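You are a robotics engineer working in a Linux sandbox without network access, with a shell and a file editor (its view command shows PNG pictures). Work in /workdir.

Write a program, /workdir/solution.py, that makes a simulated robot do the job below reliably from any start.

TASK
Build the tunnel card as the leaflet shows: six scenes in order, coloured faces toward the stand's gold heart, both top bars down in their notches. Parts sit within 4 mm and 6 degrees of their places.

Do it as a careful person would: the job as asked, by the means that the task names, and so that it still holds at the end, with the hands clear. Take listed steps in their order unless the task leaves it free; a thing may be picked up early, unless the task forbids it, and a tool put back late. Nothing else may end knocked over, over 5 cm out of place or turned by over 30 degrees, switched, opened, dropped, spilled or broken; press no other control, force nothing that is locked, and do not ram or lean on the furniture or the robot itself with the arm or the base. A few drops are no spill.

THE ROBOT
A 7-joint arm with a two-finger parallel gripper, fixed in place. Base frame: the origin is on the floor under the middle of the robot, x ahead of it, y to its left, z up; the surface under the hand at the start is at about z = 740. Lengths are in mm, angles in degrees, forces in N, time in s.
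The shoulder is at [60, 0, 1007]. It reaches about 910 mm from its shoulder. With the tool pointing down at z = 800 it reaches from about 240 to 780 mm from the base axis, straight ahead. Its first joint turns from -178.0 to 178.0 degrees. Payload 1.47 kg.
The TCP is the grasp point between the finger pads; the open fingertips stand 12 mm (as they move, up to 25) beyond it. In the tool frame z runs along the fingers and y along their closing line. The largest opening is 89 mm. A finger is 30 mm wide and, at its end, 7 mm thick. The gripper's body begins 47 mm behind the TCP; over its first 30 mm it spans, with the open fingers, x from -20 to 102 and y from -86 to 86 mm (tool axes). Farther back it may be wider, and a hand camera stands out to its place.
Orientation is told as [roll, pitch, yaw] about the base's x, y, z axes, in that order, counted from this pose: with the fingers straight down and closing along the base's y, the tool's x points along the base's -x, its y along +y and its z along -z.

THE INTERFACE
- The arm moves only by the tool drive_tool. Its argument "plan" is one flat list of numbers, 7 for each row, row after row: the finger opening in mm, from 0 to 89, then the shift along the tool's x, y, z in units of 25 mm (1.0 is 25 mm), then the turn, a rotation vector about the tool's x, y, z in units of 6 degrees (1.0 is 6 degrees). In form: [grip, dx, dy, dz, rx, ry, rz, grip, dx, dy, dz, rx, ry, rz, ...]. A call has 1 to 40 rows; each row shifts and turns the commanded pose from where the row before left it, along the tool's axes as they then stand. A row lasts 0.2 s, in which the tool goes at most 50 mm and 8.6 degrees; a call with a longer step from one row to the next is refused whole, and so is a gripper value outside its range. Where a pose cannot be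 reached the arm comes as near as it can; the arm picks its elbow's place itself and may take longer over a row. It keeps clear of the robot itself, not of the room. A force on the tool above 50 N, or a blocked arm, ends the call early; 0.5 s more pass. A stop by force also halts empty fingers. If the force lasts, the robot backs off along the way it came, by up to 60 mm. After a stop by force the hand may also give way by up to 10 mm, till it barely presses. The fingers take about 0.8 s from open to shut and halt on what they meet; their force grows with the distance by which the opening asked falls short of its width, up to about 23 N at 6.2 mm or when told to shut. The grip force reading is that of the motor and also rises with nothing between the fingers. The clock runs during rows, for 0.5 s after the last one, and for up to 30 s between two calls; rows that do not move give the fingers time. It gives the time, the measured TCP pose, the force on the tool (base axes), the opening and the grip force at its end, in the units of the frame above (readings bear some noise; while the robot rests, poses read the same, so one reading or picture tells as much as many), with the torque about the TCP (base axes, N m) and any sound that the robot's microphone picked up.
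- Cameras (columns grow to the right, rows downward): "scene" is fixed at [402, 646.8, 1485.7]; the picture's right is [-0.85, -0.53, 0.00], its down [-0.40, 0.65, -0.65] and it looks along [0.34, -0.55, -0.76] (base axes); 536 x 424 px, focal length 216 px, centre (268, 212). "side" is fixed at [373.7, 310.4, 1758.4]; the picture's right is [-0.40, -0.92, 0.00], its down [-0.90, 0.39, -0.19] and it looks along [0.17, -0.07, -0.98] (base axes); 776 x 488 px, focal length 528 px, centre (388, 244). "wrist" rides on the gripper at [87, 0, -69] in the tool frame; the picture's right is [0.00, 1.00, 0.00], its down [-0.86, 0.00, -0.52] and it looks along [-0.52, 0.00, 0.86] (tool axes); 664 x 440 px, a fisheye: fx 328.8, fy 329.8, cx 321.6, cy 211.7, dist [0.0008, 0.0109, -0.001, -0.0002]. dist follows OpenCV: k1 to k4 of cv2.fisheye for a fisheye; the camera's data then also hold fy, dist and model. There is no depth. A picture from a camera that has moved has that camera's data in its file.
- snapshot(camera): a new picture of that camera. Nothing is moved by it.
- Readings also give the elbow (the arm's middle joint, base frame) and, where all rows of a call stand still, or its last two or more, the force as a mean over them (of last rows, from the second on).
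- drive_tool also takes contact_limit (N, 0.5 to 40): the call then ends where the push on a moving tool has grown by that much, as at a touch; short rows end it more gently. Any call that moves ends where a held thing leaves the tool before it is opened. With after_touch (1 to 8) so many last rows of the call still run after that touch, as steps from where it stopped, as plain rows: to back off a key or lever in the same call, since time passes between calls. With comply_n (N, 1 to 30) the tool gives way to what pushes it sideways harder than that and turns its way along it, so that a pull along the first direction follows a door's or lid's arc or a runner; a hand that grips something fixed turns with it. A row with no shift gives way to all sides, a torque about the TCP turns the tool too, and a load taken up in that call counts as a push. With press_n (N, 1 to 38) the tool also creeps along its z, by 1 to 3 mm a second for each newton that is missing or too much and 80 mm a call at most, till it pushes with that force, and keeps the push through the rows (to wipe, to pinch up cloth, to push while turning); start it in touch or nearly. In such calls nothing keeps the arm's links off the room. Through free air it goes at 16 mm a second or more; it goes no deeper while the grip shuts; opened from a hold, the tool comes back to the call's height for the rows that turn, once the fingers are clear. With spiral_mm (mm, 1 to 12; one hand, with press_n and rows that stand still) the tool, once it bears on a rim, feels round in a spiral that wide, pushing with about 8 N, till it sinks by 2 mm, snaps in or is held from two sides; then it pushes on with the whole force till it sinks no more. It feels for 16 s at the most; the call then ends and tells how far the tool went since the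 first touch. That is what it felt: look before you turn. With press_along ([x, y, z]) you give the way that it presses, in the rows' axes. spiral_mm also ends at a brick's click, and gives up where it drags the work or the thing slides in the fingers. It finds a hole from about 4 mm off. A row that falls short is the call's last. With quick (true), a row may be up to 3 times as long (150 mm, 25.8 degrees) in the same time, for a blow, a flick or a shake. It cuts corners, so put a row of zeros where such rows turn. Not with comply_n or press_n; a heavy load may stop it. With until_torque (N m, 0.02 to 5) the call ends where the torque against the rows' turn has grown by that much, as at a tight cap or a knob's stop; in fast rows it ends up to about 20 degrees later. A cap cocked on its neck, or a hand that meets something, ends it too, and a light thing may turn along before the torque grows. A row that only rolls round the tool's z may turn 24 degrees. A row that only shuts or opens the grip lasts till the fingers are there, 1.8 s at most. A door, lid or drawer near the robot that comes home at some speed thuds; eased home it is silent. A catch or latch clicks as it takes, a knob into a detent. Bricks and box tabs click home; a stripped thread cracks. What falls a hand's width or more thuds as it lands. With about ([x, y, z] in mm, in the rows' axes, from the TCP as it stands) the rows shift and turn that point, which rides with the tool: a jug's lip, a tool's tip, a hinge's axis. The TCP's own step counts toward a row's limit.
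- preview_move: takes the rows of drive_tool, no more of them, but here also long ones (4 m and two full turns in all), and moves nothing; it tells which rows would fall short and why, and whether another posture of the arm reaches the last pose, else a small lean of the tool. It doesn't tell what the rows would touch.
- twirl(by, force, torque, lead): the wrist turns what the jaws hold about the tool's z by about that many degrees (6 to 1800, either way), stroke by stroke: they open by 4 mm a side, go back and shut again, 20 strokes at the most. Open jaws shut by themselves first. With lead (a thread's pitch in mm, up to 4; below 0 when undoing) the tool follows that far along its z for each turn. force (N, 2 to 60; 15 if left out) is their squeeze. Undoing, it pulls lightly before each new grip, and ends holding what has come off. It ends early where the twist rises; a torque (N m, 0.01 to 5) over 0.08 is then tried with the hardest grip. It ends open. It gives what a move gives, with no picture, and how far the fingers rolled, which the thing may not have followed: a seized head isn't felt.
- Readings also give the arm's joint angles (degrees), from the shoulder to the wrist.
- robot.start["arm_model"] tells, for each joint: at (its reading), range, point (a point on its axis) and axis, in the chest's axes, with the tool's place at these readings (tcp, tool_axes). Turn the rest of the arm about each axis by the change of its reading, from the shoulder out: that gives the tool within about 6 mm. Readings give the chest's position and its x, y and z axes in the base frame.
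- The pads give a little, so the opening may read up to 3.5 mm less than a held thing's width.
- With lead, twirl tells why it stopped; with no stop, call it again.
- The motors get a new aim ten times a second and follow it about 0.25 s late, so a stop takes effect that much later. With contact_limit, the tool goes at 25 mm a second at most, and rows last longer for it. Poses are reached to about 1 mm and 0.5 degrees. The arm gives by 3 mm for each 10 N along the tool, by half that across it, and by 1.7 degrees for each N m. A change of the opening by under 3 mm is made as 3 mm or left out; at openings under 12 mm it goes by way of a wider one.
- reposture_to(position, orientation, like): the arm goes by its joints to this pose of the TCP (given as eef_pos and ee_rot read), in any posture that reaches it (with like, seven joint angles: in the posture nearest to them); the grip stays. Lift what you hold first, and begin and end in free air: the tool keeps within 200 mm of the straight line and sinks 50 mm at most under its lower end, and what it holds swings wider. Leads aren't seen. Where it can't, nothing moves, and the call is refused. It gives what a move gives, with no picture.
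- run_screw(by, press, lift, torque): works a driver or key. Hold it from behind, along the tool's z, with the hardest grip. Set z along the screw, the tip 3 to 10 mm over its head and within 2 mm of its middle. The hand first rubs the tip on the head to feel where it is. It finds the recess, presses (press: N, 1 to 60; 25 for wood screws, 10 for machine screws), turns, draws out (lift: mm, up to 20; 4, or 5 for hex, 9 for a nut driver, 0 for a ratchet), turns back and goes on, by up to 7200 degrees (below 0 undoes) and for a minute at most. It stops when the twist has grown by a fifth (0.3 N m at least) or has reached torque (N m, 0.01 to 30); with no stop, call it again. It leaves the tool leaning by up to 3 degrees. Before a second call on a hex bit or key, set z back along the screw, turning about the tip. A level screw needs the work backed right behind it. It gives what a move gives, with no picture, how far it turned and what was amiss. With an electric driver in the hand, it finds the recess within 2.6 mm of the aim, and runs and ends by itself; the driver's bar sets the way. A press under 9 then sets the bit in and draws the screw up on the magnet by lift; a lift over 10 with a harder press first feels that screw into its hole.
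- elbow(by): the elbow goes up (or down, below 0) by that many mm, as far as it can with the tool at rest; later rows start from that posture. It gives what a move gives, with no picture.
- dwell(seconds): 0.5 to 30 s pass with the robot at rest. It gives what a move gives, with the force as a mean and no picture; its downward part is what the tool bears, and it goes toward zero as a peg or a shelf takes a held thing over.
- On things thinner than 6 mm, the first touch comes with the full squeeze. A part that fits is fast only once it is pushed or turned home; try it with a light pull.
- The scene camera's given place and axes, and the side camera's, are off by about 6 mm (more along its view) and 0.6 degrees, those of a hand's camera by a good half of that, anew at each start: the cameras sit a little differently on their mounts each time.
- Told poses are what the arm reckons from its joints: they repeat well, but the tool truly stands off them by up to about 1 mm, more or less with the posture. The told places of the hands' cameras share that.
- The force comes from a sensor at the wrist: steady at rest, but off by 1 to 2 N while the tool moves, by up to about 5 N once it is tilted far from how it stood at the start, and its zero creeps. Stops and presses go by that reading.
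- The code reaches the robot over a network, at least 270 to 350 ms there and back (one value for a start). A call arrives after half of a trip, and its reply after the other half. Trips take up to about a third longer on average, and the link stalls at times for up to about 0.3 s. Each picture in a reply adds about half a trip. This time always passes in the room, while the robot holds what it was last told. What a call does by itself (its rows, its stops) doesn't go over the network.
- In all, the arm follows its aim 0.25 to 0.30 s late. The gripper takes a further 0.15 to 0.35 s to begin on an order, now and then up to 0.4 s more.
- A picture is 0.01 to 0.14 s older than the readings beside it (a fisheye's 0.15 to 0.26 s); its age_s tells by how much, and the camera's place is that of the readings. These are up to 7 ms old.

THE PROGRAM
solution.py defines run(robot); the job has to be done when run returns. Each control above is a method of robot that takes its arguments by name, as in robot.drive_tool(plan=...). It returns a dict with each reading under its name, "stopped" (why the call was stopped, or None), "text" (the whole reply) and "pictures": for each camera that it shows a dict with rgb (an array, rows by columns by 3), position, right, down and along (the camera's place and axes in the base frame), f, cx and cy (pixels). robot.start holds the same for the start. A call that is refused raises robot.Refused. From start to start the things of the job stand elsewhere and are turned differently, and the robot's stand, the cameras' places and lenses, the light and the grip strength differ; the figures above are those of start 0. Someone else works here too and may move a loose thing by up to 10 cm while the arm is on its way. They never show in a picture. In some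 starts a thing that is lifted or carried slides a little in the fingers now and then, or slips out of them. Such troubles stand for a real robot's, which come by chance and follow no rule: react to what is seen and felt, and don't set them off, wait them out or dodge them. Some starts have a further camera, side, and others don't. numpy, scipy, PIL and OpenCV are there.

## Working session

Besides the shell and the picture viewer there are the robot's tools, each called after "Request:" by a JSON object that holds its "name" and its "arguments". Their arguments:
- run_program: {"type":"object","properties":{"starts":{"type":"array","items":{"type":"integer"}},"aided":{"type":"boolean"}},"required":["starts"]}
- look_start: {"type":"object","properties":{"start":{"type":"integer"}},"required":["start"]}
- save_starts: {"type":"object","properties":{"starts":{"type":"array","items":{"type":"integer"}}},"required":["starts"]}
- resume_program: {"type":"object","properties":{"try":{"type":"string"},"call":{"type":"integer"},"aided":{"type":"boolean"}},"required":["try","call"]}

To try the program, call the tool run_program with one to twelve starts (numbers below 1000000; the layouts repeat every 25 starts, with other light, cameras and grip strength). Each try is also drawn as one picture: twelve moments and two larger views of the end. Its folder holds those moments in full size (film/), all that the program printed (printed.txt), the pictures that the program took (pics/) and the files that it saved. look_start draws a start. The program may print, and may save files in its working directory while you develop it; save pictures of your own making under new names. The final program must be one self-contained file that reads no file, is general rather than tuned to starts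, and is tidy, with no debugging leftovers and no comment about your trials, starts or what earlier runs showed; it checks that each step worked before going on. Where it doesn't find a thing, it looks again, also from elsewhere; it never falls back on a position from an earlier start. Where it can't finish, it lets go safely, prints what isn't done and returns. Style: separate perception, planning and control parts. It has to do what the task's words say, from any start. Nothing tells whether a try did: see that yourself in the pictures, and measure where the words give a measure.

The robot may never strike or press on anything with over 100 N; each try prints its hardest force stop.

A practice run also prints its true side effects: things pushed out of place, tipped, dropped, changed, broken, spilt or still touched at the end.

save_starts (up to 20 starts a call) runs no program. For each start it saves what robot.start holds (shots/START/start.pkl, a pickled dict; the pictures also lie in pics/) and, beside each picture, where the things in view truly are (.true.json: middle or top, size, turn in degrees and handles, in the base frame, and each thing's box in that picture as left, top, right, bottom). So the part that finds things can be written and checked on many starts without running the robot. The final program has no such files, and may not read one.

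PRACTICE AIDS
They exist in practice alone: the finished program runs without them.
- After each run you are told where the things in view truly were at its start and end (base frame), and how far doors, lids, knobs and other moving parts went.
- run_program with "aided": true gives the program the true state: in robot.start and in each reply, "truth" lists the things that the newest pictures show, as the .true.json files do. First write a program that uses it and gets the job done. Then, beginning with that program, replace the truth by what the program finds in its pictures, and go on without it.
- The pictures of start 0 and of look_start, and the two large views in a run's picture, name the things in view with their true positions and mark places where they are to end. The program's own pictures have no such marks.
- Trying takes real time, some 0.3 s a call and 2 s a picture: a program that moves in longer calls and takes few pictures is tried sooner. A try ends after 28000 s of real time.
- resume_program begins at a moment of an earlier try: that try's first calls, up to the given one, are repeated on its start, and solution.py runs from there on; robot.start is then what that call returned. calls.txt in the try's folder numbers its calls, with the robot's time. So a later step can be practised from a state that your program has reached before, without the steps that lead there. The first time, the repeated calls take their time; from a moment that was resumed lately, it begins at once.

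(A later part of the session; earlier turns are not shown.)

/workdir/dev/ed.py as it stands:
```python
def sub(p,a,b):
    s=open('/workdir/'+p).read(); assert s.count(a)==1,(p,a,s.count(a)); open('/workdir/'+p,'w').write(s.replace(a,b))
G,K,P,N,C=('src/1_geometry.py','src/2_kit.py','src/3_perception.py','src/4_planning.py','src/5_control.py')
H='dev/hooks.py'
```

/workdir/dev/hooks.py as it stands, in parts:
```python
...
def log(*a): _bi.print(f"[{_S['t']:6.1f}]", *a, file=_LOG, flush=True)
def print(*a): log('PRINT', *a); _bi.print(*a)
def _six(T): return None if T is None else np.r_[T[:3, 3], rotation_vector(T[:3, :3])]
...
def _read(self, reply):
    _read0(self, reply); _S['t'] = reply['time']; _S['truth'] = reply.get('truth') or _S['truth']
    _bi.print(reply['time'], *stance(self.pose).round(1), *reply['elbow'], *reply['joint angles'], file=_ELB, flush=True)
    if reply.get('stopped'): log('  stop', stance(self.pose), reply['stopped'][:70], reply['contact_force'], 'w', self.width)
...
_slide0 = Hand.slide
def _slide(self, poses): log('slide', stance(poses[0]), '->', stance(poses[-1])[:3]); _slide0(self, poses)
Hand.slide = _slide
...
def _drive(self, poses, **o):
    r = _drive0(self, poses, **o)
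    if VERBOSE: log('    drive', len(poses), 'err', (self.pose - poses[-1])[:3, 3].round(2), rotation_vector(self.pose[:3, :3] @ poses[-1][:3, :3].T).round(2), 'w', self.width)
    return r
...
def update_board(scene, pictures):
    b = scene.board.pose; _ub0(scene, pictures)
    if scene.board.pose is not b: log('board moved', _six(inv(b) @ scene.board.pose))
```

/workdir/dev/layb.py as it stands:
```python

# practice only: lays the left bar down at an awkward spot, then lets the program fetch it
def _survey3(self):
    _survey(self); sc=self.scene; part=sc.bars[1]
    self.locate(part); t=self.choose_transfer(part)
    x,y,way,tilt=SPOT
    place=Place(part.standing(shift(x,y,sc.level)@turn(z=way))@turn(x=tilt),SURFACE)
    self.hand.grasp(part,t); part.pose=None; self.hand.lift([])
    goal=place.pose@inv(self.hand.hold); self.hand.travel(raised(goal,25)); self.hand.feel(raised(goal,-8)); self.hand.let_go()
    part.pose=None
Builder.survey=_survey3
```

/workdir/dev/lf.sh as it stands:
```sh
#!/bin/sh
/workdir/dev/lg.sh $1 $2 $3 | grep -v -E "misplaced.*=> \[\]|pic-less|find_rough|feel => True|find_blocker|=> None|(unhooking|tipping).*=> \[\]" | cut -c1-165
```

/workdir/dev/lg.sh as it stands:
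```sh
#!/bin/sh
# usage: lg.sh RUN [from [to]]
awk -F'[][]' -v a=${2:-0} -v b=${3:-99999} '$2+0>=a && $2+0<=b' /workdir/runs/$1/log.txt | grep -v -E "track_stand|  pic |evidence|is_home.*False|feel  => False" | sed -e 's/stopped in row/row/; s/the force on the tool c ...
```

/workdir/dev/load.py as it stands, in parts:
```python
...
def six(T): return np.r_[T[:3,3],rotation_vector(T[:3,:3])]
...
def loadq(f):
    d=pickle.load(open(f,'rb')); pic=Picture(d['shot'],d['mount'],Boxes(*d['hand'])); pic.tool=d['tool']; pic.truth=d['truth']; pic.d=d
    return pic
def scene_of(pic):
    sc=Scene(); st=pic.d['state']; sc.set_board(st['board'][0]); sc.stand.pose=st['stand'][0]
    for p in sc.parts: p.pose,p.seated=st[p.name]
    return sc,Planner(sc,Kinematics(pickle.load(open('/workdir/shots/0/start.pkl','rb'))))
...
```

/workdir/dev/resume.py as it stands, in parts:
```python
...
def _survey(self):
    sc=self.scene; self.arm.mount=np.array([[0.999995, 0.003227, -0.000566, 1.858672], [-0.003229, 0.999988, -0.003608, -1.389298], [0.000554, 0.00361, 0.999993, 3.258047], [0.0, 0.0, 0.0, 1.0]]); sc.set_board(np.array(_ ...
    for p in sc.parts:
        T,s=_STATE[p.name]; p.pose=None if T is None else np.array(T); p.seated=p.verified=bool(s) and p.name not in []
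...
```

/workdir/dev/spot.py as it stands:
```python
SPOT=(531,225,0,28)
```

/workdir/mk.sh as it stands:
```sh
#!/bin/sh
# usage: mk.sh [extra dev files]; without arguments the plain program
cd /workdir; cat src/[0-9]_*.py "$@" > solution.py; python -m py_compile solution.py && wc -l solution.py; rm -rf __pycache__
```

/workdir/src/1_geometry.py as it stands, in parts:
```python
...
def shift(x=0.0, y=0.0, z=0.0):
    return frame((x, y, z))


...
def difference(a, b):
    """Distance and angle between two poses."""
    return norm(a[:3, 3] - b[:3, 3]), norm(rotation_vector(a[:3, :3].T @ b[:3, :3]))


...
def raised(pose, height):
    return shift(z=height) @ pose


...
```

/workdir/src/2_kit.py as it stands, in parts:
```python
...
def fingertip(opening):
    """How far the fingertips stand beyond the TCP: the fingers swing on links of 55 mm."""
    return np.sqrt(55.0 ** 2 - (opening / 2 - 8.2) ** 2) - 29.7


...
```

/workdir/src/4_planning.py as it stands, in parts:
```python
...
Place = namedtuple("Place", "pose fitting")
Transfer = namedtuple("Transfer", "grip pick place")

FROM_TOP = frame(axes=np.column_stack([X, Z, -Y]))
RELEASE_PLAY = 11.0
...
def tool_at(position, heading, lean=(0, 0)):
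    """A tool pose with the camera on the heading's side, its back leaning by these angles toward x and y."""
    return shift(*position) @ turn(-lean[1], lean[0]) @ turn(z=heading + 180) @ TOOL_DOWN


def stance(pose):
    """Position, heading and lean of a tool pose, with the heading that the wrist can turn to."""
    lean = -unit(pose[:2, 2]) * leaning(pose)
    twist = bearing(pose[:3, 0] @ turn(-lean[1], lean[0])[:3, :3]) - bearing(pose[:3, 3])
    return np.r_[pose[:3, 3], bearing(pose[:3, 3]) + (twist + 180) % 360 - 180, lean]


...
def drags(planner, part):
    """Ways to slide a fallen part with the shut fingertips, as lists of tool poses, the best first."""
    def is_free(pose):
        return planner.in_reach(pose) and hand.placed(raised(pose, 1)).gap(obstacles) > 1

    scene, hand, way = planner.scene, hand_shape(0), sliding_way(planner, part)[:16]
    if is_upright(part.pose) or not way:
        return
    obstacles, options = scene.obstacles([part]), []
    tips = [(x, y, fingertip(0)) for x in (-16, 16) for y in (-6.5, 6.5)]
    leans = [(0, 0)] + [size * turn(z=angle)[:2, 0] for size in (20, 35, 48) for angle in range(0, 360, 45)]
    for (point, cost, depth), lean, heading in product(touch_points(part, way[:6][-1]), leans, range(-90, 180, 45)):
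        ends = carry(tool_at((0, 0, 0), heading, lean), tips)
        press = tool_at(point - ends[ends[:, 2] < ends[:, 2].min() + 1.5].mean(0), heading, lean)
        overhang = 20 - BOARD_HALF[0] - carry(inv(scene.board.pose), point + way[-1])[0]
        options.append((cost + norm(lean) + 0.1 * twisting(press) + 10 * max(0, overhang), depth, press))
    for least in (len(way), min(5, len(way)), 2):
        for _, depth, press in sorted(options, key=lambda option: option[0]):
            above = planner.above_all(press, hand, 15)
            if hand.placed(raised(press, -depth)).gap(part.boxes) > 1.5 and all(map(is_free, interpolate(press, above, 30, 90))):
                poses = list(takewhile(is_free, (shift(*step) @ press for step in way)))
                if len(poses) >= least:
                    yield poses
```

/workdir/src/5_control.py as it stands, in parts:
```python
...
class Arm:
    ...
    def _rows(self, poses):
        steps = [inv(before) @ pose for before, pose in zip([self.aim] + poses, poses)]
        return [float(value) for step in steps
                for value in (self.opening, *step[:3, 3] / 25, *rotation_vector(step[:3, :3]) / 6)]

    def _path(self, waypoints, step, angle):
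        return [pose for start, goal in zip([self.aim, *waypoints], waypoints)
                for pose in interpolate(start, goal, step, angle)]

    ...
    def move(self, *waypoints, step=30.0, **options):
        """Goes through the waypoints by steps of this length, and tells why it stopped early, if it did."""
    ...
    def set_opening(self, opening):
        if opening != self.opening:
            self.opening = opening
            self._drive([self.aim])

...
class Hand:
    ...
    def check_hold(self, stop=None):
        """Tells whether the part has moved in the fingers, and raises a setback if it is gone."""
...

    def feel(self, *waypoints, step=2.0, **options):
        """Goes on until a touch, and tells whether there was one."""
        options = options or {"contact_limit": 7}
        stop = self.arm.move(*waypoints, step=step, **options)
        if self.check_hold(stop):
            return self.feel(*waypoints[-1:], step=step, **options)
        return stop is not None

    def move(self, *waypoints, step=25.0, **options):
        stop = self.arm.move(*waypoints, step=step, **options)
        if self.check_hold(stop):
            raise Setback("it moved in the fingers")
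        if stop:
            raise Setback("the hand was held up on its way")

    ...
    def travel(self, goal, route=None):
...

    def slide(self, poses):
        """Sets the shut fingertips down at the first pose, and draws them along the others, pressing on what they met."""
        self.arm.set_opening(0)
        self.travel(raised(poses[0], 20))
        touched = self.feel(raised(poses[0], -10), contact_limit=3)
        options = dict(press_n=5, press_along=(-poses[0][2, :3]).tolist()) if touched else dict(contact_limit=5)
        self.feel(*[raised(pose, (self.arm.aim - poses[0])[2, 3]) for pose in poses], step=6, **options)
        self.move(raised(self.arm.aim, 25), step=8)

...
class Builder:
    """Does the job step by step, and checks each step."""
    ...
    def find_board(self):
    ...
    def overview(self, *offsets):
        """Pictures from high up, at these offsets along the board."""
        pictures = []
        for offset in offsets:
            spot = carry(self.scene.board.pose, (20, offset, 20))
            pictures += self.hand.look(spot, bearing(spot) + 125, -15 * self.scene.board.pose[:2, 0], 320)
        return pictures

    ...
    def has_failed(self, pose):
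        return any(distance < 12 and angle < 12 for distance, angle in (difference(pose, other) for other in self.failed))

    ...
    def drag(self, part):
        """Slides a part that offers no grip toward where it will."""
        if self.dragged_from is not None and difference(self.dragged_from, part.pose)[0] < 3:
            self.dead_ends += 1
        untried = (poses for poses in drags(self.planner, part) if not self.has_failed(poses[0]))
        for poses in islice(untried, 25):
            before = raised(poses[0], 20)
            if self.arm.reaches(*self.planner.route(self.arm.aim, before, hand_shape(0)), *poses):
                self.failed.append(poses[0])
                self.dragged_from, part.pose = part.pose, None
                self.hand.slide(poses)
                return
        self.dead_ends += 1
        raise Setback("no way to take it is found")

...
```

```bash
cd /workdir && sed -n 290,530p src/3_perception.py
```

```text
            i, j = [1, 2, 0], [2, 0, 1]
            a, b = ways[..., i], ways[..., j]
            apart = np.abs(eye[..., i] * b - eye[..., j] * a) - half[i] * np.abs(b) - half[j] * np.abs(a)
            total += penalty(np.maximum((apart / (np.hypot(a, b) + 1e-9)).max(2), 0)) * min(len(rays) / 150, 1)
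        pixels, scale = picture.project(points) / STRIDE, norm(points - picture.eye, axis=2) / picture.focal[0]
        from_own, from_possible = (sample(image, pixels) * scale for image in distances)
        from_own = np.where(picture.holds(pixels * STRIDE, 3), from_own, np.inf).clip(0, 30)
        total += penalty(from_possible) + mistrust * penalty(from_own)
    return total


def search_pose(body, clues, spot, scene, mistrust):
    """The best pose near a spot, by a random search that narrows down; the stand stays flat on the board."""
    random = np.random.default_rng(0)
    free = np.ones(6) if isinstance(body, Plate) else np.array([1.0, 1, 0, 0, 0, 1])

    def jittered(poses, distance, angle):
        steps = random.normal(size=(len(poses), 6)) * free * random.uniform(0.2, 1.3, (len(poses), 1))
        moved = poses.copy()
        moved[:, :3, :3] = Rotation.from_rotvec(steps[:, 3:] * angle, degrees=True).as_matrix() @ poses[:, :3, :3]
        moved[:, :3, 3] += steps[:, :3] * distance
        return moved

    floor = scene.level - BOARD_THICKNESS - 2
    seed = frame(np.r_[spot[:2], spot[2] if free.all() else scene.level])
    poses = jittered(np.tile(seed, (1500, 1, 1)), 30, 150)
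    costs = mismatch(body, clues, poses, floor, mistrust)
    for size, count in zip(np.geomspace(20, 0.7, 36), np.geomspace(150, 4, 36).astype(int)):
        best = costs.argsort()[:count]
        brood = 450 // count
        family = jittered(np.repeat(poses[best], brood, axis=0), size, size)
        family[::brood] = poses[best]
        costs = mismatch(body, clues, family, floor, mistrust)
        chosen = costs.reshape(count, brood).argmin(1) + np.arange(count) * brood
        poses, costs = family[chosen], costs[chosen]
    return poses[costs.argmin()]


# ---- The things of the job

FLAT_SPREAD = np.array([4, 4, 0.01, 0.001, 0.001, 2.0])
STANDING_SPREAD = np.array([6, 0.5, 4, 3, 2, 0.2])
SEATED_SPREAD = np.array([3, 5, 3, 3, 2, 2.0])
FREE_SPREAD = np.array([6, 6, 6, 5, 5, 5.0])
HELD_SPREAD = np.array([1, 4, 0, 0, 0, 1.0])
HELD_BAR_SPREAD = np.array([0.5, 10, 0.3, 0.1, 0.1, 5.0])
SINKING_SPREAD = np.array([0, 100, 0, 0, 0, 0.0])


def update_board(scene, pictures):
    """Follows the board if it has been pushed, by its outline and then by its racks; all on it goes along."""
    guess = found = scene.board.pose
    for body in (scene.board, scene.board, scene.fixtures, scene.fixtures):
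        fit = refine(body, guess, pictures, scene.things([body]), FLAT_SPREAD)
        guess, found = fit.pose, fit.pose if is_sound(fit, hits=40) else found
    distance, angle = difference(found, scene.board.pose)
    if distance > 2 or angle > 0.5:
        push = found @ inv(scene.board.pose)
        for body in [scene.board, scene.fixtures, scene.stand] + scene.parts:
            body.pose = None if body.pose is None else push @ body.pose


def track_stand(scene, pictures, guess):
    riders = [part.shape.placed(guess @ inv(scene.stand.pose) @ part.pose) for part in scene.parts if part.seated]
    screens = scene.things([scene.stand] + [part for part in scene.parts if part.seated]) + Boxes.joined(riders)
    return refine(scene.stand, guess, pictures, screens, FLAT_SPREAD)


def search_stand(scene, pictures):
    """Fits the stand wherever it is now, facing about as before; None if it isn't seen."""
    clues = [gather_clue(picture, scene.stand, scene) for picture in pictures]
    spot = densest_spot(clues, scene)
    if spot is None:
        return None
    rough = search_pose(scene.stand, clues, spot, scene, mistrust=0.7)
    guesses = [rough @ turn(z=angle) for angle in (0, 90, 180, 270)]
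    fits = [track_stand(scene, pictures, track_stand(scene, pictures, guess).pose)
            for guess in guesses if guess[:3, 0] @ scene.stand.pose[:3, 0] > 0]
    return max(fits, key=lambda fit: fit.hits - fit.misses)


def update_stand(scene, pictures):
    """Brings the stand's pose up to date, and tells whether the pictures bear it out."""
    fit = track_stand(scene, pictures, scene.stand.pose)
    if difference(fit.pose, scene.stand.pose)[0] > 2:
        fit = track_stand(scene, pictures, fit.pose)
    if not is_sound(fit) and fit.misses > 8:
        fit = search_stand(scene, pictures)
    if is_sound(fit, hits=40, doubt=0.4):
        scene.set_stand(fit.pose)
    return is_sound(fit, hits=15, doubt=1.5) and difference(fit.pose, scene.stand.pose)[0] < 2.5


def shows_heart(scene, pictures, pose):
    """Whether the gold heart is where this pose of the stand puts it."""
    points = carry(pose, HEART + np.mgrid[0:1, -2:3, -2:3].reshape(3, -1).T)
    gold, seen = sum((picture.share(picture.mask("yellow"), points, scene.things([scene.stand]))
                      for picture in pictures if carry(inv(pose), picture.eye)[0] < HEART[0] - 40), np.zeros(2))
    return gold > 0.3 * max(seen, 10)


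def identify_cards(scene, pictures):
    """Tells by colour which card stands in which slot; a card that isn't seen there is left without a pose."""
    model, slots = scene.cards[0], scene.slots()
    strip = model.solid_points()
    strip = strip[strip[:, 1] > model.half[1] - 12]
    shares = np.zeros((len(scene.cards), len(slots)))
    for (i, card), (j, slot) in product(enumerate(scene.cards), enumerate(slots)):
        screens = Boxes.joined(model.shape.placed(other) for other in slots if other is not slot)
        hits, seen = sum(picture.share(picture.mask(*card.colours), carry(slot, strip), screens) for picture in pictures)
        shares[i, j] = hits / max(seen, 5)
    for i, j in zip(*linear_sum_assignment(-shares)):
        scene.cards[i].pose = slots[j] if shares[i, j] > 0.25 else None


def fit_standing(scene, part, pictures):
    """Fits a plate that stands on its lower edge near its expected pose."""
    spread = SEATED_SPREAD if part.seated else STANDING_SPREAD
    return refine(part, part.pose, pictures, scene.things([part]), spread, pivot=(0, -part.half[1], 0))


def misplaced(scene, pictures):
    """The parts that the pictures show not to be where they are believed to be."""
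    fits = {part: refine(part, part.pose, pictures, scene.things([part]), SEATED_SPREAD)
            for part in scene.parts if part.pose is not None and pictures}
    return [part for part, fit in fits.items() if fit.misses > 20 + 0.5 * fit.hits or difference(fit.pose, part.pose)[0] > 14]


def find_roughly(scene, part, pictures):
    return densest_spot([gather_clue(picture, part, scene) for picture in pictures], scene)


def fit_anyhow(scene, part, pictures):
    """Fits a plate that may lie or lean in any way; None if it isn't seen."""
    clues = [gather_clue(picture, part, scene) for picture in pictures]
    spot = densest_spot(clues, scene)
    if spot is None:
        return None
    fits = []
    for mistrust in (0.7, 0.0, 1.5):
        fits.append(fit_near(scene, part, pictures, search_pose(part, clues, spot, scene, mistrust)))
        if is_sound(fits[-1], hits=60, misses=0.05):
            return fits[-1]
    return max(fits, key=lambda fit: fit.hits - fit.misses)


def fit_near(scene, part, pictures, pose):
    """Fits a plate near a rough pose, which may have it turned over or upside down."""
    screens = scene.things([part])
    if part.is_card and face_evidence(part, pose, pictures, screens) < 0:
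        pose = pose @ turn(y=180)
    pose = refine(part, pose, pictures, screens, FREE_SPREAD).pose
    pose = max((pose, pose @ turn(z=180)), key=lambda way: notch_evidence(part, way, pictures, screens))
    fit = refine(part, pose, pictures, screens, FREE_SPREAD)
    flat = laid_flat(scene, part, fit.pose)
    if flat is not None:
        lying = refine(part, flat, pictures, screens, FLAT_SPREAD)
        if lying.hits > 0.8 * fit.hits and part.shape.placed(lying.pose).gap(screens) > -1.5:
            return lying
    return fit


def laid_flat(scene, part, pose):
    """The pose lying flat on the board, the rails or the table that is close to this one; None if there is none."""
    normal = pose[:3, 2] * np.sign(pose[2, 2])
    heights = scene.level + part.half[2] + np.array([0, RAIL_HEIGHT, -BOARD_THICKNESS])
    height = heights[np.abs(heights - pose[2, 3]).argmin()]
    if angle_between(normal, Z) > (3 if part.is_card else 12) or abs(height - pose[2, 3]) > 3:
        return None
    levelling = turn(*unit(np.cross(normal, Z)) * angle_between(normal, Z))
    return shift(*pose[:2, 3], height) @ levelling @ frame(axes=pose[:3, :3])


def face_evidence(card, pose, pictures, screens):
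    """Positive if the pictures show the coloured face on the side where this pose has it."""
    points, evidence = carry(pose, card.solid_points()), 0.0
    for picture in pictures:
        coloured, grey = (picture.share(picture.mask(*colours), points, screens)[0]
                          for colours in (card.colours, ("grey",)))
        evidence += (coloured - grey) * unit(carry(inv(pose), picture.eye))[2]
    return evidence


def notch_evidence(part, pose, pictures, screens):
    """Positive if the pictures show gaps where this pose has the notches."""
    evidence = 0.0
    for picture in pictures:
        gaps, left, right = (carry(pose, part.notch_points() + (step, 0, 0)) for step in (0, -11, 11))
        seen = picture.sees(gaps, screens) & picture.sees(left, screens) & picture.sees(right, screens)
        gaps, left, right = (np.log(sample(picture.rgb, picture.project(points)) + 8) for points in (gaps, left, right))
        contrast = np.minimum(norm(gaps - left, axis=1), norm(gaps - right, axis=1)).clip(0, 0.4)
        evidence += (contrast[seen] - 0.12).sum() * abs(unit(carry(inv(pose), picture.eye))[2])
    return evidence


def fit_held_bar(picture, bar, pose):
    """The pose of a bar held upright, from how wide it shows; small changes are not told from noise."""
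    fit = refine(bar, pose, [picture], Boxes.spanning(), HELD_BAR_SPREAD)
    distance, angle = difference(fit.pose, pose)
    return fit.pose if fit.hits >= 20 and (distance > 6 or angle > 4) else pose


def outer_corner(picture, card, pose):
    """The corner of a held card that stands out farthest from the hand, in the card's frame."""
    corners = np.array(list(product((-1, 1), (-1, 1), (0,)))) * card.half
    return corners[picture.project(carry(pose, corners))[:, 1].argmin()]


def find_held_corner(picture, card, pose):
    """The pixel at which a held card, seen edge-on, ends; None if it isn't seen."""
    column, row = picture.project(carry(pose, outer_corner(picture, card, pose))).round().astype(int)
    band = np.zeros(picture.hue.shape, np.uint8)
    band[:, max(column - 14, 0):column + 15] = picture.mask(*card.colours)[:, max(column - 14, 0):column + 15]
    _, labels = cv2.connectedComponents(band)
    stem = labels[max(row + 45, 0):row + 110]
    if np.count_nonzero(stem) < 60:
        return None
    rim = pixels_of(labels == np.bincount(stem[stem > 0]).argmax())
    top = rim[:, 1].min()
    tip = np.array([[rim[(rim[:, 1] > top) & (rim[:, 1] < top + 6), 0].mean(), top]])
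    place, found, _ = find_steps(picture, card.colours, tip, np.array([[0.0, -1.0]]), 1.5)
    return None if top < 5 else place[0] if found[0] else tip[0]


def fit_held(picture, card, pose, pixel, spread, pivot):
    """The likeliest pose of a held card whose outer corner is seen at this pixel."""
    def moved(scaled):
        return pose @ shift(*pivot) @ motion(scaled * spread) @ inv(shift(*pivot))

    def errors(scaled):
        return np.r_[(picture.project(carry(moved(scaled), corner)) - pixel)[1] / 0.4, scaled]

    corner = outer_corner(picture, card, pose)
    return moved(least_squares(errors, np.zeros(6)).x)
```

```bash
cd /workdir && cat > dev/exp3.py <<'EOF'

def _survey4(self):
    _survey(self); sc=self.scene; arm=self.arm; hand=self.hand
    arm.set_opening(0)
    for press,opts in ((2,{}),(3,{}),(4,{}),(5,dict(contact_limit=3)),(5,{})):
        p=tool_at((440,420,sc.level+fingertip(0)),90)
        hand.travel(raised(p,20)); hand.feel(raised(p,-10),contact_limit=3); z=arm.aim[2,3]
        f0=np.array(self.robot.dwell(seconds=0.5)['contact_force']); out=[]
        try:
          for k in range(3):
            r=self.robot.drive_tool(plan=arm._rows(arm._path([shift(0,-12)@arm.aim],6,6)),press_n=press,**opts); arm._read(r); arm.aim=arm.pose
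            out.append((np.array(r['eef_pos']),np.array(r['contact_force']),r['stopped']))
        except self.robot.Refused as e: print('refused',e)
        print(press,opts,round(z,1),f0,out)
        hand.move(raised(arm.aim,25),step=8)
        b=sc.board.pose; pics=self.overview(200); update_board(sc,pics); print('board',_six(sc.board.pose))
    raise KeyError
Builder.survey=_survey4
EOF
./mk.sh dev/hooks.py dev/resume.py dev/exp3.py
```

```text
1939 solution.py
```

Request:
{"name": "resume_program", "arguments": {"try": "024_start107", "call": 357}}

```text
start 107: the program ran to its end; ended at 716 s after 77 calls; force stops 0; side effects: none; picture: runs/040_start107/film.png
truly, at the start (base frame, mm): sky scene card middle [609.0, -35.0, 801.0], turned -90.0 degrees; mountain scene card middle [564.0, 415.0, 801.0], turned -90.0 degrees; forest scene card middle [654.0, -35.0, 801.0], turned -90.0 degrees; cottage scene card middle [654.0, 415.0, 801.0], turned -90.0 degrees; garden scene card middle [564.0, -35.0, 801.0], turned -90.0 degrees; window scene card middle [605.0, 415.0, 802.0], turned -90.0 degrees; notched top bar middle [487.0, 278.0, 765.0], turned 0.0 degrees; notched top bar middle [487.0, 102.0, 765.0], turned 0.0 degrees; teal work board middle [572.0, 190.0, 752.0], turned -90.0 degrees; grooved card stand middle [632.0, 190.0, 775.0], turned -90.0 degrees
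truly, at the end (base frame, mm): sky scene card middle [687.0, 190.0, 823.0], turned -90.0 degrees; mountain scene card middle [665.0, 191.0, 823.0], turned -90.0 degrees; forest scene card middle [643.0, 191.0, 823.0], turned -90.0 degrees; cottage scene card middle [621.0, 190.0, 823.0], turned -90.0 degrees; garden scene card middle [599.0, 190.0, 823.0], turned -90.0 degrees; window scene card middle [577.0, 191.0, 823.0], turned -90.0 degrees; notched top bar middle [487.0, 278.0, 765.0], turned 0.0 degrees; notched top bar middle [632.0, 145.0, 873.0], turned -90.0 degrees; grooved card stand middle [632.0, 190.0, 775.0], turned -90.0 degrees; teal work board middle [572.0, 190.0, 752.0], turned -90.0 degrees; tunnel card leaflet middle [881.0, 223.0, 873.0], turned -86.0 degrees
2 {} 773.5 [ 0.1  0.4 -0.2] [(array([439.1, 409.9, 773.4]), array([-0.7,  2.4,  3. ]), None), (array([439.5, 397.6, 773.5]), array([-0.4,  2.6,  3.5]), None), (array([439.4, 384.8, 773.5]), array([-0.3,  2. ,  2.2]), None)]
board [572.6 190.7 748.8   0.    0.   -0.1]
3 {} 773.5 [-0.1  0.3  0. ] [(array([440. , 409.4, 773.2]), array([-0.2,  2.2,  3.2]), None), (array([439.8, 397.1, 773.4]), array([-0.8,  2.9,  4.2]), None), (array([440.1, 384.2, 773.4]), array([0. , 2. , 2.7]), None)]
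board [572.6 190.7 748.8   0.    0.   -0.1]
4 {} 773.4 [-0.4  0.1 -0.3] [(array([440.5, 409.9, 773.7]), array([-0.5,  3. ,  4.3]), None), (array([440.1, 397.8, 773.5]), array([-0.7,  3.3,  5.6]), None), (array([440.7, 384.7, 773.4]), array([0.3, 3.1, 5. ]), None)]
board [572.6 190.7 748.8   0.    0.   -0.1]
5 {'contact_limit': 3} 773.5 [-0.3  0.   0.2] [(array([440.2, 418.6, 773.5]), array([-0.2, -0.5,  0.8]), "stopped in row 2: the force on the tool changed by as much as was asked; the commanded pose now lies on the row's line, as far along as the tool got"), (array([439.7, 415.6, 773.5]), array([-0.2,  0.5,  0.1]), "stopped in row 2: the force on the tool changed by as much as was asked; the commanded pose now lies on the row's line, as far along as the tool got"), (array([440. , 414.2, 773.4]), array([-0.1,  0. ,  0.7]), "stopped in row 2: the force on the tool changed by as much as was asked; the commanded pose now lies on the row's line, as far along as the tool got")]
board [572.6 190.7 748.8   0.    0.   -0.1]
5 {} 773.7 [0.  0.4 0.2] [(array([440.3, 410.5, 773.5]), array([0.7, 2.2, 1.5]), None), (array([440.5, 399.5, 773.4]), array([-0.5,  3.8,  6.6]), None), (array([440.3, 386.3, 773.3]), array([-0.5,  3.6,  5.9]), None)]
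board [572.6 190.7 748.8   0.    0.   -0.1]
Stopped early: KeyError()
Not in its seat: left bar
```

```bash
cd /workdir && cat runs/040_start107/printed.txt | sed 's/array//g'
```

```text
2 {} 773.5 [ 0.1  0.4 -0.2] [(([439.1, 409.9, 773.4]), ([-0.7,  2.4,  3. ]), None), (([439.5, 397.6, 773.5]), ([-0.4,  2.6,  3.5]), None), (([439.4, 384.8, 773.5]), ([-0.3,  2. ,  2.2]), None)]
board [572.6 190.7 748.8   0.    0.   -0.1]
3 {} 773.5 [-0.1  0.3  0. ] [(([440. , 409.4, 773.2]), ([-0.2,  2.2,  3.2]), None), (([439.8, 397.1, 773.4]), ([-0.8,  2.9,  4.2]), None), (([440.1, 384.2, 773.4]), ([0. , 2. , 2.7]), None)]
board [572.6 190.7 748.8   0.    0.   -0.1]
4 {} 773.4 [-0.4  0.1 -0.3] [(([440.5, 409.9, 773.7]), ([-0.5,  3. ,  4.3]), None), (([440.1, 397.8, 773.5]), ([-0.7,  3.3,  5.6]), None), (([440.7, 384.7, 773.4]), ([0.3, 3.1, 5. ]), None)]
board [572.6 190.7 748.8   0.    0.   -0.1]
5 {'contact_limit': 3} 773.5 [-0.3  0.   0.2] [(([440.2, 418.6, 773.5]), ([-0.2, -0.5,  0.8]), "stopped in row 2: the force on the tool changed by as much as was asked; the commanded pose now lies on the row's line, as far along as the tool got"), (([439.7, 415.6, 773.5]), ([-0.2,  0.5,  0.1]), "stopped in row 2: the force on the tool changed by as much as was asked; the commanded pose now lies on the row's line, as far along as the tool got"), (([440. , 414.2, 773.4]), ([-0.1,  0. ,  0.7]), "stopped in row 2: the force on the tool changed by as much as was asked; the commanded pose now lies on the row's line, as far along as the tool got")]
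board [572.6 190.7 748.8   0.    0.   -0.1]
5 {} 773.7 [0.  0.4 0.2] [(([440.3, 410.5, 773.5]), ([0.7, 2.2, 1.5]), None), (([440.5, 399.5, 773.4]), ([-0.5,  3.8,  6.6]), None), (([440.3, 386.3, 773.3]), ([-0.5,  3.6,  5.9]), None)]
board [572.6 190.7 748.8   0.    0.   -0.1]
Stopped early: KeyError()
Not in its seat: left bar
```

```bash
cd /workdir && cat > dev/exp3.py <<'EOF'

def _survey4(self):
    _survey(self); sc=self.scene; arm=self.arm; hand=self.hand
    arm.set_opening(0)
    p=tool_at((487,102-44-8-16-5,sc.level+fingertip(0)+4),90)
    hand.travel(p)
    f0=np.array(self.robot.dwell(seconds=0.5)['contact_force'])
    for k in range(14):
        arm._drive([shift(0,1.2)@arm.aim]); r=self.robot.dwell(seconds=0.5); print(np.array(r['eef_pos']),np.array(r['contact_force'])-f0)
    hand.move(raised(arm.aim,25),step=8)
    raise KeyError
Builder.survey=_survey4
EOF
./mk.sh dev/hooks.py dev/resume.py dev/exp3.py
```

```text
1933 solution.py
```

Request:
{"name": "resume_program", "arguments": {"try": "024_start107", "call": 357}}

```text
start 107: the program ran to its end; ended at 612 s after 39 calls; force stops 0; side effects: none; picture: runs/041_start107/film.png
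truly, at the start (base frame, mm): sky scene card middle [609.0, -35.0, 801.0], turned -90.0 degrees; mountain scene card middle [564.0, 415.0, 801.0], turned -90.0 degrees; forest scene card middle [654.0, -35.0, 801.0], turned -90.0 degrees; cottage scene card middle [654.0, 415.0, 801.0], turned -90.0 degrees; garden scene card middle [564.0, -35.0, 801.0], turned -90.0 degrees; window scene card middle [605.0, 415.0, 802.0], turned -90.0 degrees; notched top bar middle [487.0, 278.0, 765.0], turned 0.0 degrees; notched top bar middle [487.0, 102.0, 765.0], turned 0.0 degrees; teal work board middle [572.0, 190.0, 752.0], turned -90.0 degrees; grooved card stand middle [632.0, 190.0, 775.0], turned -90.0 degrees
truly, at the end (base frame, mm): sky scene card middle [687.0, 196.0, 823.0], turned -90.0 degrees; mountain scene card middle [665.0, 197.0, 823.0], turned -90.0 degrees; forest scene card middle [643.0, 197.0, 823.0], turned -90.0 degrees; cottage scene card middle [621.0, 197.0, 823.0], turned -90.0 degrees; garden scene card middle [599.0, 197.0, 823.0], turned -90.0 degrees; window scene card middle [577.0, 197.0, 823.0], turned -90.0 degrees; notched top bar middle [488.0, 285.0, 765.0], turned 0.0 degrees; notched top bar middle [632.0, 151.0, 873.0], turned -91.0 degrees; grooved card stand middle [632.0, 196.0, 775.0], turned -90.0 degrees; teal work board middle [572.0, 197.0, 752.0], turned -90.0 degrees; tunnel card leaflet middle [881.0, 223.0, 873.0], turned -86.0 degrees
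[486.2  29.5 776.8] [ 0.2 -0.2 -0.2]
[486.4  30.4 777.2] [ 0.1  0.  -0.1]
[486.2  31.6 776.8] [-0.4 -0.1  0.1]
[486.5  33.6 777.1] [-0.2  0.  -0.1]
[485.6  34.7 777.1] [-0.1 -0.2 -0.3]
[485.7  35.3 777.1] [-0.3 -1.8  0.2]
[485.7  35.4 777.1] [-0.8 -4.4  0.5]
[485.7  35.4 777.1] [-1.1 -6.1  0.7]
[485.8  35.4 777.1] [-1.5 -7.6  0.9]
[485.8  35.5 777.1] [-1.8 -9.   1.3]
[486.1  37.1 777.4] [-1.7 -8.3  1.7]
[486.2  38.7 777.3] [-0.8 -8.6  1.9]
[486.1  40.1 777.9] [-1.1 -8.4  1.5]
[486.1  40.1 777.9] [-1.3 -9.2  2.5]
Stopped early: KeyError()
Not in its seat: left bar
```

```bash
cd /workdir && cat > /tmp/e.py <<'EOF'
exec(open('dev/ed.py').read())
sub(C,"""        options = dict(press_n=5, press_along=(-poses[0][2, :3]).tolist()) if touched else dict(contact_limit=5)
        self.feel(*[raised(pose, (self.arm.aim - poses[0])[2, 3]) for pose in poses], step=6, **options)
""","""        press = dict(press_n=3, press_along=(-poses[0][2, :3]).tolist()) if touched else {}
        self.feel(*[raised(pose, (self.arm.aim - poses[0])[2, 3]) for pose in poses], step=6, **press)
""")
sub(C,"""    def feel(self, *waypoints, step=2.0, **options):
        \"\"\"Goes on until a touch, and tells whether there was one.\"\"\"
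        options = options or {"contact_limit": 7}
""","""    def feel(self, *waypoints, step=2.0, **options):
        \"\"\"Goes on until a touch, too light to push the board along, and tells whether there was one.\"\"\"
        options.setdefault("contact_limit", 7)
""")
sub(P,"""    guess = found = scene.board.pose
    for body in""","""    guess = found = scene.board.pose
    error, area = find_board(pictures)
    if error < 25 and difference(area, guess)[0] > 20:
        guess = raised(area, scene.level - area[2, 3])
    for body in""")
EOF
python /tmp/e.py; cd dev; cat t28.py; cat > t32.py <<'EOF'
exec(open('load.py').read())
for run,ns in (('039_start107',(16,17,18)),('039_start107',(2,3,4)),('035_start157',(121,122,123))):
    pics=[loadq(f'../runs/{run}/p{n:03d}.pkl') for n in ns]; sc,pl=scene_of(pics[0]); t=time.time(); e,a=find_board(pics); b=sc.board.pose
    update_board(sc,pics); print(run,round(e),six(a),six(b),six(sc.board.pose),round(time.time()-t,1))
EOF
python t32.py; cd ..;  ./mk.sh dev/hooks.py dev/resume.py dev/spot.py dev/layb.py
```

```text
exec(open('load.py').read())
import re
rng=np.random.default_rng(0)
R=[]
def test(tag,pics,y):
    for off in (np.eye(4),motion(np.r_[rng.uniform(-10,10),rng.uniform(-5,5),0,0,0,rng.uniform(-1,1)])):
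        sc,pl=scene_of(pics[-1]); b=sc.board.pose; push=b@off@inv(b)
        for body in [sc.board,sc.fixtures,sc.stand]+sc.parts: body.pose=None if body.pose is None else push@body.pose
        update_board(sc,pics)
        e=carry(inv(b)@sc.board.pose,(35,y,0))-(35,y,0); R.append(norm(e))
        if norm(e)>1.5: print(tag,six(off)[[0,1,5]],e[:2])
for d in sorted(glob.glob('../runs/031_*'))[:6]+glob.glob('../runs/03[34]*'):
    for l in open(d+'/log.txt'):
        m=re.search(r'held_pose\s+p(\d+)',l)
        if m and int(m[1])<70:
            p=loadq('%s/p%03d.pkl'%(d,int(m[1]))); sc,pl=scene_of(p)
            y=carry(inv(sc.board.pose),p.tool[:3,3])[1]
            if abs(y)<150: continue
            p.hand+=sc.cards[0].shape.placed(p.tool@p.d['hold']); test(d[8:]+' '+m[1],[p],y)
        m=re.search(r'find_roughly.*\[([p\d,]+)\]',l)
        if m: test(d[8:]+m[1],[loadq('%s/p%03d.pkl'%(d,int(n[1:]))) for n in m[1].split(',')],-225)
p=loadq('../runs/033_start142/p025.pkl'); p.hand+=sc.cards[0].shape.placed(p.tool@p.d['hold']); test('25',[p],-225)
test('moved',[loadq('../runs/031_start142/p%03d.pkl'%n) for n in (78,79,80)],0)
print(len(R),np.median(R))
039_start107 4 [539.55 348.25 749.     0.     0.    -2.79] [572.6  190.67 748.85   0.     0.    -0.05] [540.31 348.14 748.85   0.    -0.    -2.7 ] 0.6
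039_start107 5 [572.5 190.  749.    0.    0.   -0. ] [572.6  190.67 748.85   0.     0.    -0.05] [572.6  190.67 748.85   0.     0.    -0.05] 0.7
035_start157 5 [572.5 190.  749.    0.    0.   -0. ] [572.77 189.89 748.83   0.     0.    -0.04] [572.77 189.89 748.83   0.     0.    -0.04] 0.6
1936 solution.py
```

Request:
{"name": "resume_program", "arguments": {"try": "024_start107", "call": 357}}

```text
start 107: the program ran to its end; ended at 1152 s after 277 calls; force stops 0; side effects: none; picture: runs/042_start107/film.png
truly, at the start (base frame, mm): sky scene card middle [609.0, -35.0, 801.0], turned -90.0 degrees; mountain scene card middle [564.0, 415.0, 801.0], turned -90.0 degrees; forest scene card middle [654.0, -35.0, 801.0], turned -90.0 degrees; cottage scene card middle [654.0, 415.0, 801.0], turned -90.0 degrees; garden scene card middle [564.0, -35.0, 801.0], turned -90.0 degrees; window scene card middle [605.0, 415.0, 802.0], turned -90.0 degrees; notched top bar middle [487.0, 278.0, 765.0], turned 0.0 degrees; notched top bar middle [487.0, 102.0, 765.0], turned 0.0 degrees; teal work board middle [572.0, 190.0, 752.0], turned -90.0 degrees; grooved card stand middle [632.0, 190.0, 775.0], turned -90.0 degrees
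truly, at the end (base frame, mm): sky scene card middle [687.0, 190.0, 823.0], turned -90.0 degrees; mountain scene card middle [665.0, 191.0, 823.0], turned -90.0 degrees; forest scene card middle [643.0, 191.0, 823.0], turned -90.0 degrees; cottage scene card middle [621.0, 190.0, 823.0], turned -90.0 degrees; garden scene card middle [599.0, 190.0, 823.0], turned -90.0 degrees; window scene card middle [577.0, 191.0, 823.0], turned -90.0 degrees; notched top bar middle [518.0, 226.0, 752.0], turned 0.0 degrees; notched top bar middle [632.0, 145.0, 873.0], turned -90.0 degrees; grooved card stand middle [632.0, 190.0, 775.0], turned -90.0 degrees; teal work board middle [572.0, 190.0, 752.0], turned -90.0 degrees; tunnel card leaflet middle [881.0, 223.0, 873.0], turned -86.0 degrees
left bar: the fingers met something before they were round it
Not in its seat: left bar
```

```bash
cd /workdir && dev/lf.sh 042_start107
```

```text
[ 563.2] fit_standing left bar [p1] => Fit([487.7 278.4 764.8 69. -69. -69.5] hits 57 miss 0 doubt 0.44) 
[ 563.2] choose_transfer left bar => T(depth 22 open 24 scoop 0 at [ 0. 19.1] pick [487.6 278.4 783.8 90. -0. -0. ] -> hover 42 [ 634.2 235.2 872.9 0. -127.3 -127.3]
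[ 586.1] grasp width 6.0
[ 605.3] stop [523.5 225.1 780.8 90.1 -28. 0. ] row 17: touch [-0.2, 0.3, 0.3] w 6.0
[ 661.3] fit_anyhow left bar [p5,p6,p7,p8] => Fit([ 519. 225.6 751.8 128.2 -126.4 -0. ] hits 209 miss 0 doubt 0.16) (3.1s)
[ 661.3] choose_transfer left bar => T(depth 5 open 38 scoop 0 at [-50. 0.] pick [518.2 275.6 774.8 -89.2 0. 0. ] -> hover 25 [ 607.4 -34.4 767.8 -127.2 127.3 0. ]) 
[ 693.2] stop [518.5 275.7 778.8 -89. -0. 0.1] row 9: touch [-0.5, 0.3, 0.0] w 38.0
[ 696.0] grasp width 38.0
[ 696.0] PRINT left bar: the fingers met something before they were round it
[ 756.8] fit_anyhow left bar [p12,p13,p14,p15] => Fit([ 519. 225.7 751.8 128.2 -126.3 -0. ] hits 209 miss 0 doubt 0.16) (3.0s)
[ 756.8] slide [516.6 137.7 780.3 90. -20. 0. ] -> [501.8 332.7 780.3]
[ 782.5] stop [516.5 138.2 773.4 90.1 -19.9 -0. ] row 15: touch [-0.4, -0.1, 0.0] w 0.0
[ 784.0] stop [518.5 139.5 773.5 90.1 -19.9 -0. ] row 4: touch [0.1, 0.1, 0.1] w 0.0
[ 837.4] fit_anyhow left bar [p19,p20,p21,p22] => Fit([ 518.8 225.6 751.8 128.2 -126.3 -0. ] hits 205 miss 1 doubt 0.16) (3.0s)
[ 837.4] slide [516.4 137.6 780.3 -90. -20. 0. ] -> [501.6 332.6 780.3]
[ 872.4] stop [516.4 138.1 773.6 -89.9 -20. -0.2] row 15: touch [-0.1, 0.1, 0.2] w 0.0
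[ 873.8] stop [518. 138.9 773.6 -89.8 -19.9 0.3] row 3: touch [0.1, 0.2, -0.4] w 0.0
[ 933.0] fit_anyhow left bar [p26,p27,p28,p29] => Fit([ 518.8 225.6 751.8 128.2 -126.3 -0. ] hits 220 miss 0 doubt 0.16) (2.9s)
[ 933.0] slide [513.2 143.6 784.2 90. -24.7 24.7] -> [498.4 338.6 784.2]
[ 963.4] stop [513.7 142.5 776.8 90.2 -24.8 24.6] row 16: touch [-0.3, 0.2, 0.4] w 0.0
[ 964.9] stop [515.2 144.8 776.9 90.3 -24.8 24.6] row 4: touch [-0.6, 0.6, 0.4] w 0.0
[1018.4] fit_anyhow left bar [p33,p34,p35,p36] => Fit([519. 225.6 751.8 0. 0. 90.8] hits 207 miss 0 doubt 0.16) (2.9s)
[1018.4] slide [513.4 143.6 784.2 -90. -24.7 24.7] -> [498.6 338.6 784.2]
[1052.4] stop [514. 142.7 776.6 -90. -24.7 24.6] row 16: touch [-0.3, 0.4, 0.1] w 0.0
[1053.8] stop [514.5 143.2 776.7 -90. -24.7 24.6] row 3: touch [-0.4, 0.4, -0.7] w 0.0
[1115.8] fit_anyhow left bar [p40,p41,p42,p43] => Fit([518.9 225.6 751.8 0. 0. 90.8] hits 209 miss 0 doubt 0.16) (2.5s)
[1115.8] slide [518.1 148.3 784.2 135. -24.7 24.7] -> [503.3 343.3 784.2]
[1141.1] stop [518.6 147.7 777.7 135. -24.8 24.8] row 17: touch [-0.1, 0.6, -0.2] w 0.0
[1142.5] stop [519.4 148.6 777.8 135. -24.7 24.9] row 3: touch [0.0, 0.8, -0.6] w 0.0
[1151.3] PRINT Not in its seat: left bar
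```

```bash
cd /workdir && cat > /tmp/e.py <<'EOF'
exec(open('dev/ed.py').read())
sub(C,"""    def slide(self, poses):
        \"\"\"Sets the shut fingertips down at the first pose, and draws them along the others, pressing on what they met.\"\"\"
        self.arm.set_opening(0)
        self.travel(raised(poses[0], 20))
        touched = self.feel(raised(poses[0], -10), contact_limit=3)
        press = dict(press_n=3, press_along=(-poses[0][2, :3]).tolist()) if touched else {}
        self.feel(*[raised(pose, (self.arm.aim - poses[0])[2, 3]) for pose in poses], step=6, **press)
""","""    def slide(self, poses, clearance):
        \"\"\"Sets the shut fingertips down at the first pose, and draws them along the others this far above what they met.\"\"\"
        self.arm.set_opening(0)
        self.travel(raised(poses[0], 20))
        self.feel(raised(poses[0], -10), contact_limit=3)
        height = (self.arm.pose - poses[0])[2, 3] + clearance
        self.feel(*[raised(pose, height) for pose in poses], step=6)
""")
sub(C,"""    def feel(self, *waypoints, step=2.0, **options):
        \"\"\"Goes on until a touch, too light to push the board along, and tells whether there was one.\"\"\"
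        options.setdefault("contact_limit", 7)
        stop = self.arm.move(*waypoints, step=step, **options)
        if self.check_hold(stop):
            return self.feel(*waypoints[-1:], step=step, **options)
""","""    def feel(self, *waypoints, step=2.0, contact_limit=7):
        \"\"\"Goes on until a touch, too light to push the board along, and tells whether there was one.\"\"\"
        stop = self.arm.move(*waypoints, step=step, contact_limit=contact_limit)
        if self.check_hold(stop):
            return self.feel(*waypoints[-1:], step=step, contact_limit=contact_limit)
""")
sub(C,"""        untried = (poses for poses in drags(self.planner, part) if not self.has_failed(poses[0]))
        for poses in islice(untried, 25):
""","""        untried = (drag for drag in drags(self.planner, part) if not self.has_failed(drag.poses[0]))
        for poses, clearance in islice(untried, 25):
""")
sub(C,"self.hand.slide(poses)","self.hand.slide(poses, clearance)")
sub(N,"""                    yield poses
""" if False else "                    yield poses","                    yield Drag(poses, part.half[2] / 2 if depth > 0 else -1.0)")
sub(N,'''"""Ways to slide a fallen part with the shut fingertips, as lists of tool poses, the best first."""''','''"""Ways to slide a fallen part with the shut fingertips, the best first."""''')
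sub(N,"""Transfer = namedtuple("Transfer", "grip pick place")
""","""Transfer = namedtuple("Transfer", "grip pick place")
Drag = namedtuple("Drag", "poses clearance")
""")
sub(H,"def _slide(self, poses): log('slide', stance(poses[0]), '->', stance(poses[-1])[:3]); _slide0(self, poses)","def _slide(self, poses, c): log('slide', stance(poses[0]), '->', stance(poses[-1])[:3], c); _slide0(self, poses, c)")
EOF
python /tmp/e.py;  ./mk.sh dev/hooks.py dev/resume.py dev/spot.py dev/layb.py
```

```text
1936 solution.py
```

Request:
{"name": "resume_program", "arguments": {"try": "024_start107", "call": 357}}

```text
start 107: the program ran to its end; ended at 1118 s after 275 calls; force stops 0; side effects: none; picture: runs/043_start107/film.png
truly, at the start (base frame, mm): sky scene card middle [609.0, -35.0, 801.0], turned -90.0 degrees; mountain scene card middle [564.0, 415.0, 801.0], turned -90.0 degrees; forest scene card middle [654.0, -35.0, 801.0], turned -90.0 degrees; cottage scene card middle [654.0, 415.0, 801.0], turned -90.0 degrees; garden scene card middle [564.0, -35.0, 801.0], turned -90.0 degrees; window scene card middle [605.0, 415.0, 802.0], turned -90.0 degrees; notched top bar middle [487.0, 278.0, 765.0], turned 0.0 degrees; notched top bar middle [487.0, 102.0, 765.0], turned 0.0 degrees; teal work board middle [572.0, 190.0, 752.0], turned -90.0 degrees; grooved card stand middle [632.0, 190.0, 775.0], turned -90.0 degrees
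truly, at the end (base frame, mm): sky scene card middle [687.0, 191.0, 823.0], turned -90.0 degrees; mountain scene card middle [665.0, 191.0, 823.0], turned -90.0 degrees; forest scene card middle [643.0, 192.0, 823.0], turned -90.0 degrees; cottage scene card middle [621.0, 191.0, 823.0], turned -90.0 degrees; garden scene card middle [599.0, 191.0, 823.0], turned -90.0 degrees; window scene card middle [577.0, 192.0, 823.0], turned -90.0 degrees; notched top bar middle [632.0, 236.0, 873.0], turned -90.0 degrees; notched top bar middle [632.0, 146.0, 873.0], turned -90.0 degrees; grooved card stand middle [632.0, 191.0, 775.0], turned -90.0 degrees; teal work board middle [572.0, 191.0, 752.0], turned -90.0 degrees; tunnel card leaflet middle [881.0, 223.0, 873.0], turned -86.0 degrees
left bar: the fingers met something before they were round it
The tunnel card is built.
```

```bash
cd /workdir && dev/lf.sh 043_start107
```

```text
[ 563.2] fit_standing left bar [p1] => Fit([487.7 278.1 764.8 68.8 -68.8 -69.6] hits 57 miss 0 doubt 0.44) 
[ 563.2] choose_transfer left bar => T(depth 22 open 24 scoop 0 at [ 0. 19.1] pick [487.5 278.1 783.8 90. 0. -0. ] -> hover 42 [ 634.2 234.9 872.9 0. -127.3 -127.3])
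[ 585.0] grasp width 6.0
[ 604.4] stop [523.3 225.2 781.1 89.9 -28.2 0.1] row 17: touch [-0.5, 0.2, 0.9] w 6.0
[ 660.4] fit_anyhow left bar [p5,p6,p7,p8] => Fit([520.1 225.4 751.8 0. 0. 89.6] hits 211 miss 0 doubt 0.17) (3.9s)
[ 660.4] choose_transfer left bar => T(depth 5 open 38 scoop 0 at [50. 0.] pick [520.4 275.4 774.8 -90.4 0. 0. ] -> hover 25 [607.4 -34.4 767.8 0. 0. 89.9]) (4.8s)
[ 693.5] stop [520.2 275.6 780.2 -90.4 -0. -0.2] row 9: touch [-0.4, 0.5, 0.7] w 38.0
[ 696.2] grasp width 38.0
[ 696.2] PRINT left bar: the fingers met something before they were round it
[ 757.3] fit_anyhow left bar [p12,p13,p14,p15] => Fit([519.9 225.2 751.8 0. 0. 89.6] hits 214 miss 0 doubt 0.16) (2.7s)
[ 757.3] slide [517.5 137.2 780.3 90. -20. 0. ] -> [502.6 332.2 780.3] 1.5
[ 784.3] stop [518.7 138.3 773.4 90. -20. 0.1] row 15: touch [0.0, 0.3, 0.2] w 0.0
[ 787.4] stop [532.7 167.3 774.5 89.7 -20.1 0.1] row 11: touch [0.1, 0.2, -0.4] w 0.0
[ 842.8] fit_anyhow left bar [p19,p20,p21,p22] => Fit([518.5 248.9 751.8 0. 0. 95.2] hits 185 miss 1 doubt 0.18) (3.3s)
[ 842.8] choose_transfer left bar => T(depth 5 open 46 scoop 0 at [50. 0.] pick [513.9 298.7 774.8 -84.8 0. -0. ] -> hover 25 [607.4 -34.4 767.8 0. 0. 89.9]) (3.7s)
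[ 879.2] grasp width 32.0
[ 905.5] stop [607.5 15.3 790.2 -90.2 -0. -0.2] row 15: touch [-0.4, 0.4, 0.4] w 32.0
[ 970.3] fit_anyhow left bar [p27,p28,p29,p30] => Fit([607.7 -34.9 767.8 0. -0. 89.4] hits 200 miss 0 doubt 0.16) 
[ 970.3] choose_transfer left bar => T(depth 11 open 26 scoop 45 at [ 0. 30.1] pick [583.4 -34.7 781.7 89.4 -45. 0.4] -> hover 25 [482.4 -34.2 764.8 69.3 -69.3 -69.3
[1002.2] grasp width 11.2
[1030.8] stop [483.2 -33.2 797.3 -89.8 0. -0.1] row 15: touch [-0.5, 0.4, 0.4] w 6.0
[1047.5] fit_standing left bar [p32] => Fit([483.7 -33.2 764.9 69.1 -69. -69.3] hits 60 miss 0 doubt 0.46) 
[1047.5] choose_transfer left bar => T(depth 22 open 24 scoop 0 at [ 0. 19.1] pick [483.6 -33.2 783.9 -89.9 0. -0. ] -> hover 42 [633.3 236.3 872.9 90. -0.2 -0.2]) 
[1071.6] grasp width 6.0
[1082.9] fit_held_bar p33 left bar => [634. 236.8 935.1 89.9 -0.6 -0.3] 
[1086.9] fit_held_bar p34 left bar => [631.9 237.2 915.1 89.9 -0.2 0.1] 
[1108.9] fit_standing left bar [p35,p36] => Fit([632.3 236.9 873.2 90.5 -0.2 0.1] hits 118 miss 0 doubt 0.23) 
[1108.9] is_home left bar => True 
[1117.3] PRINT The tunnel card is built.
```

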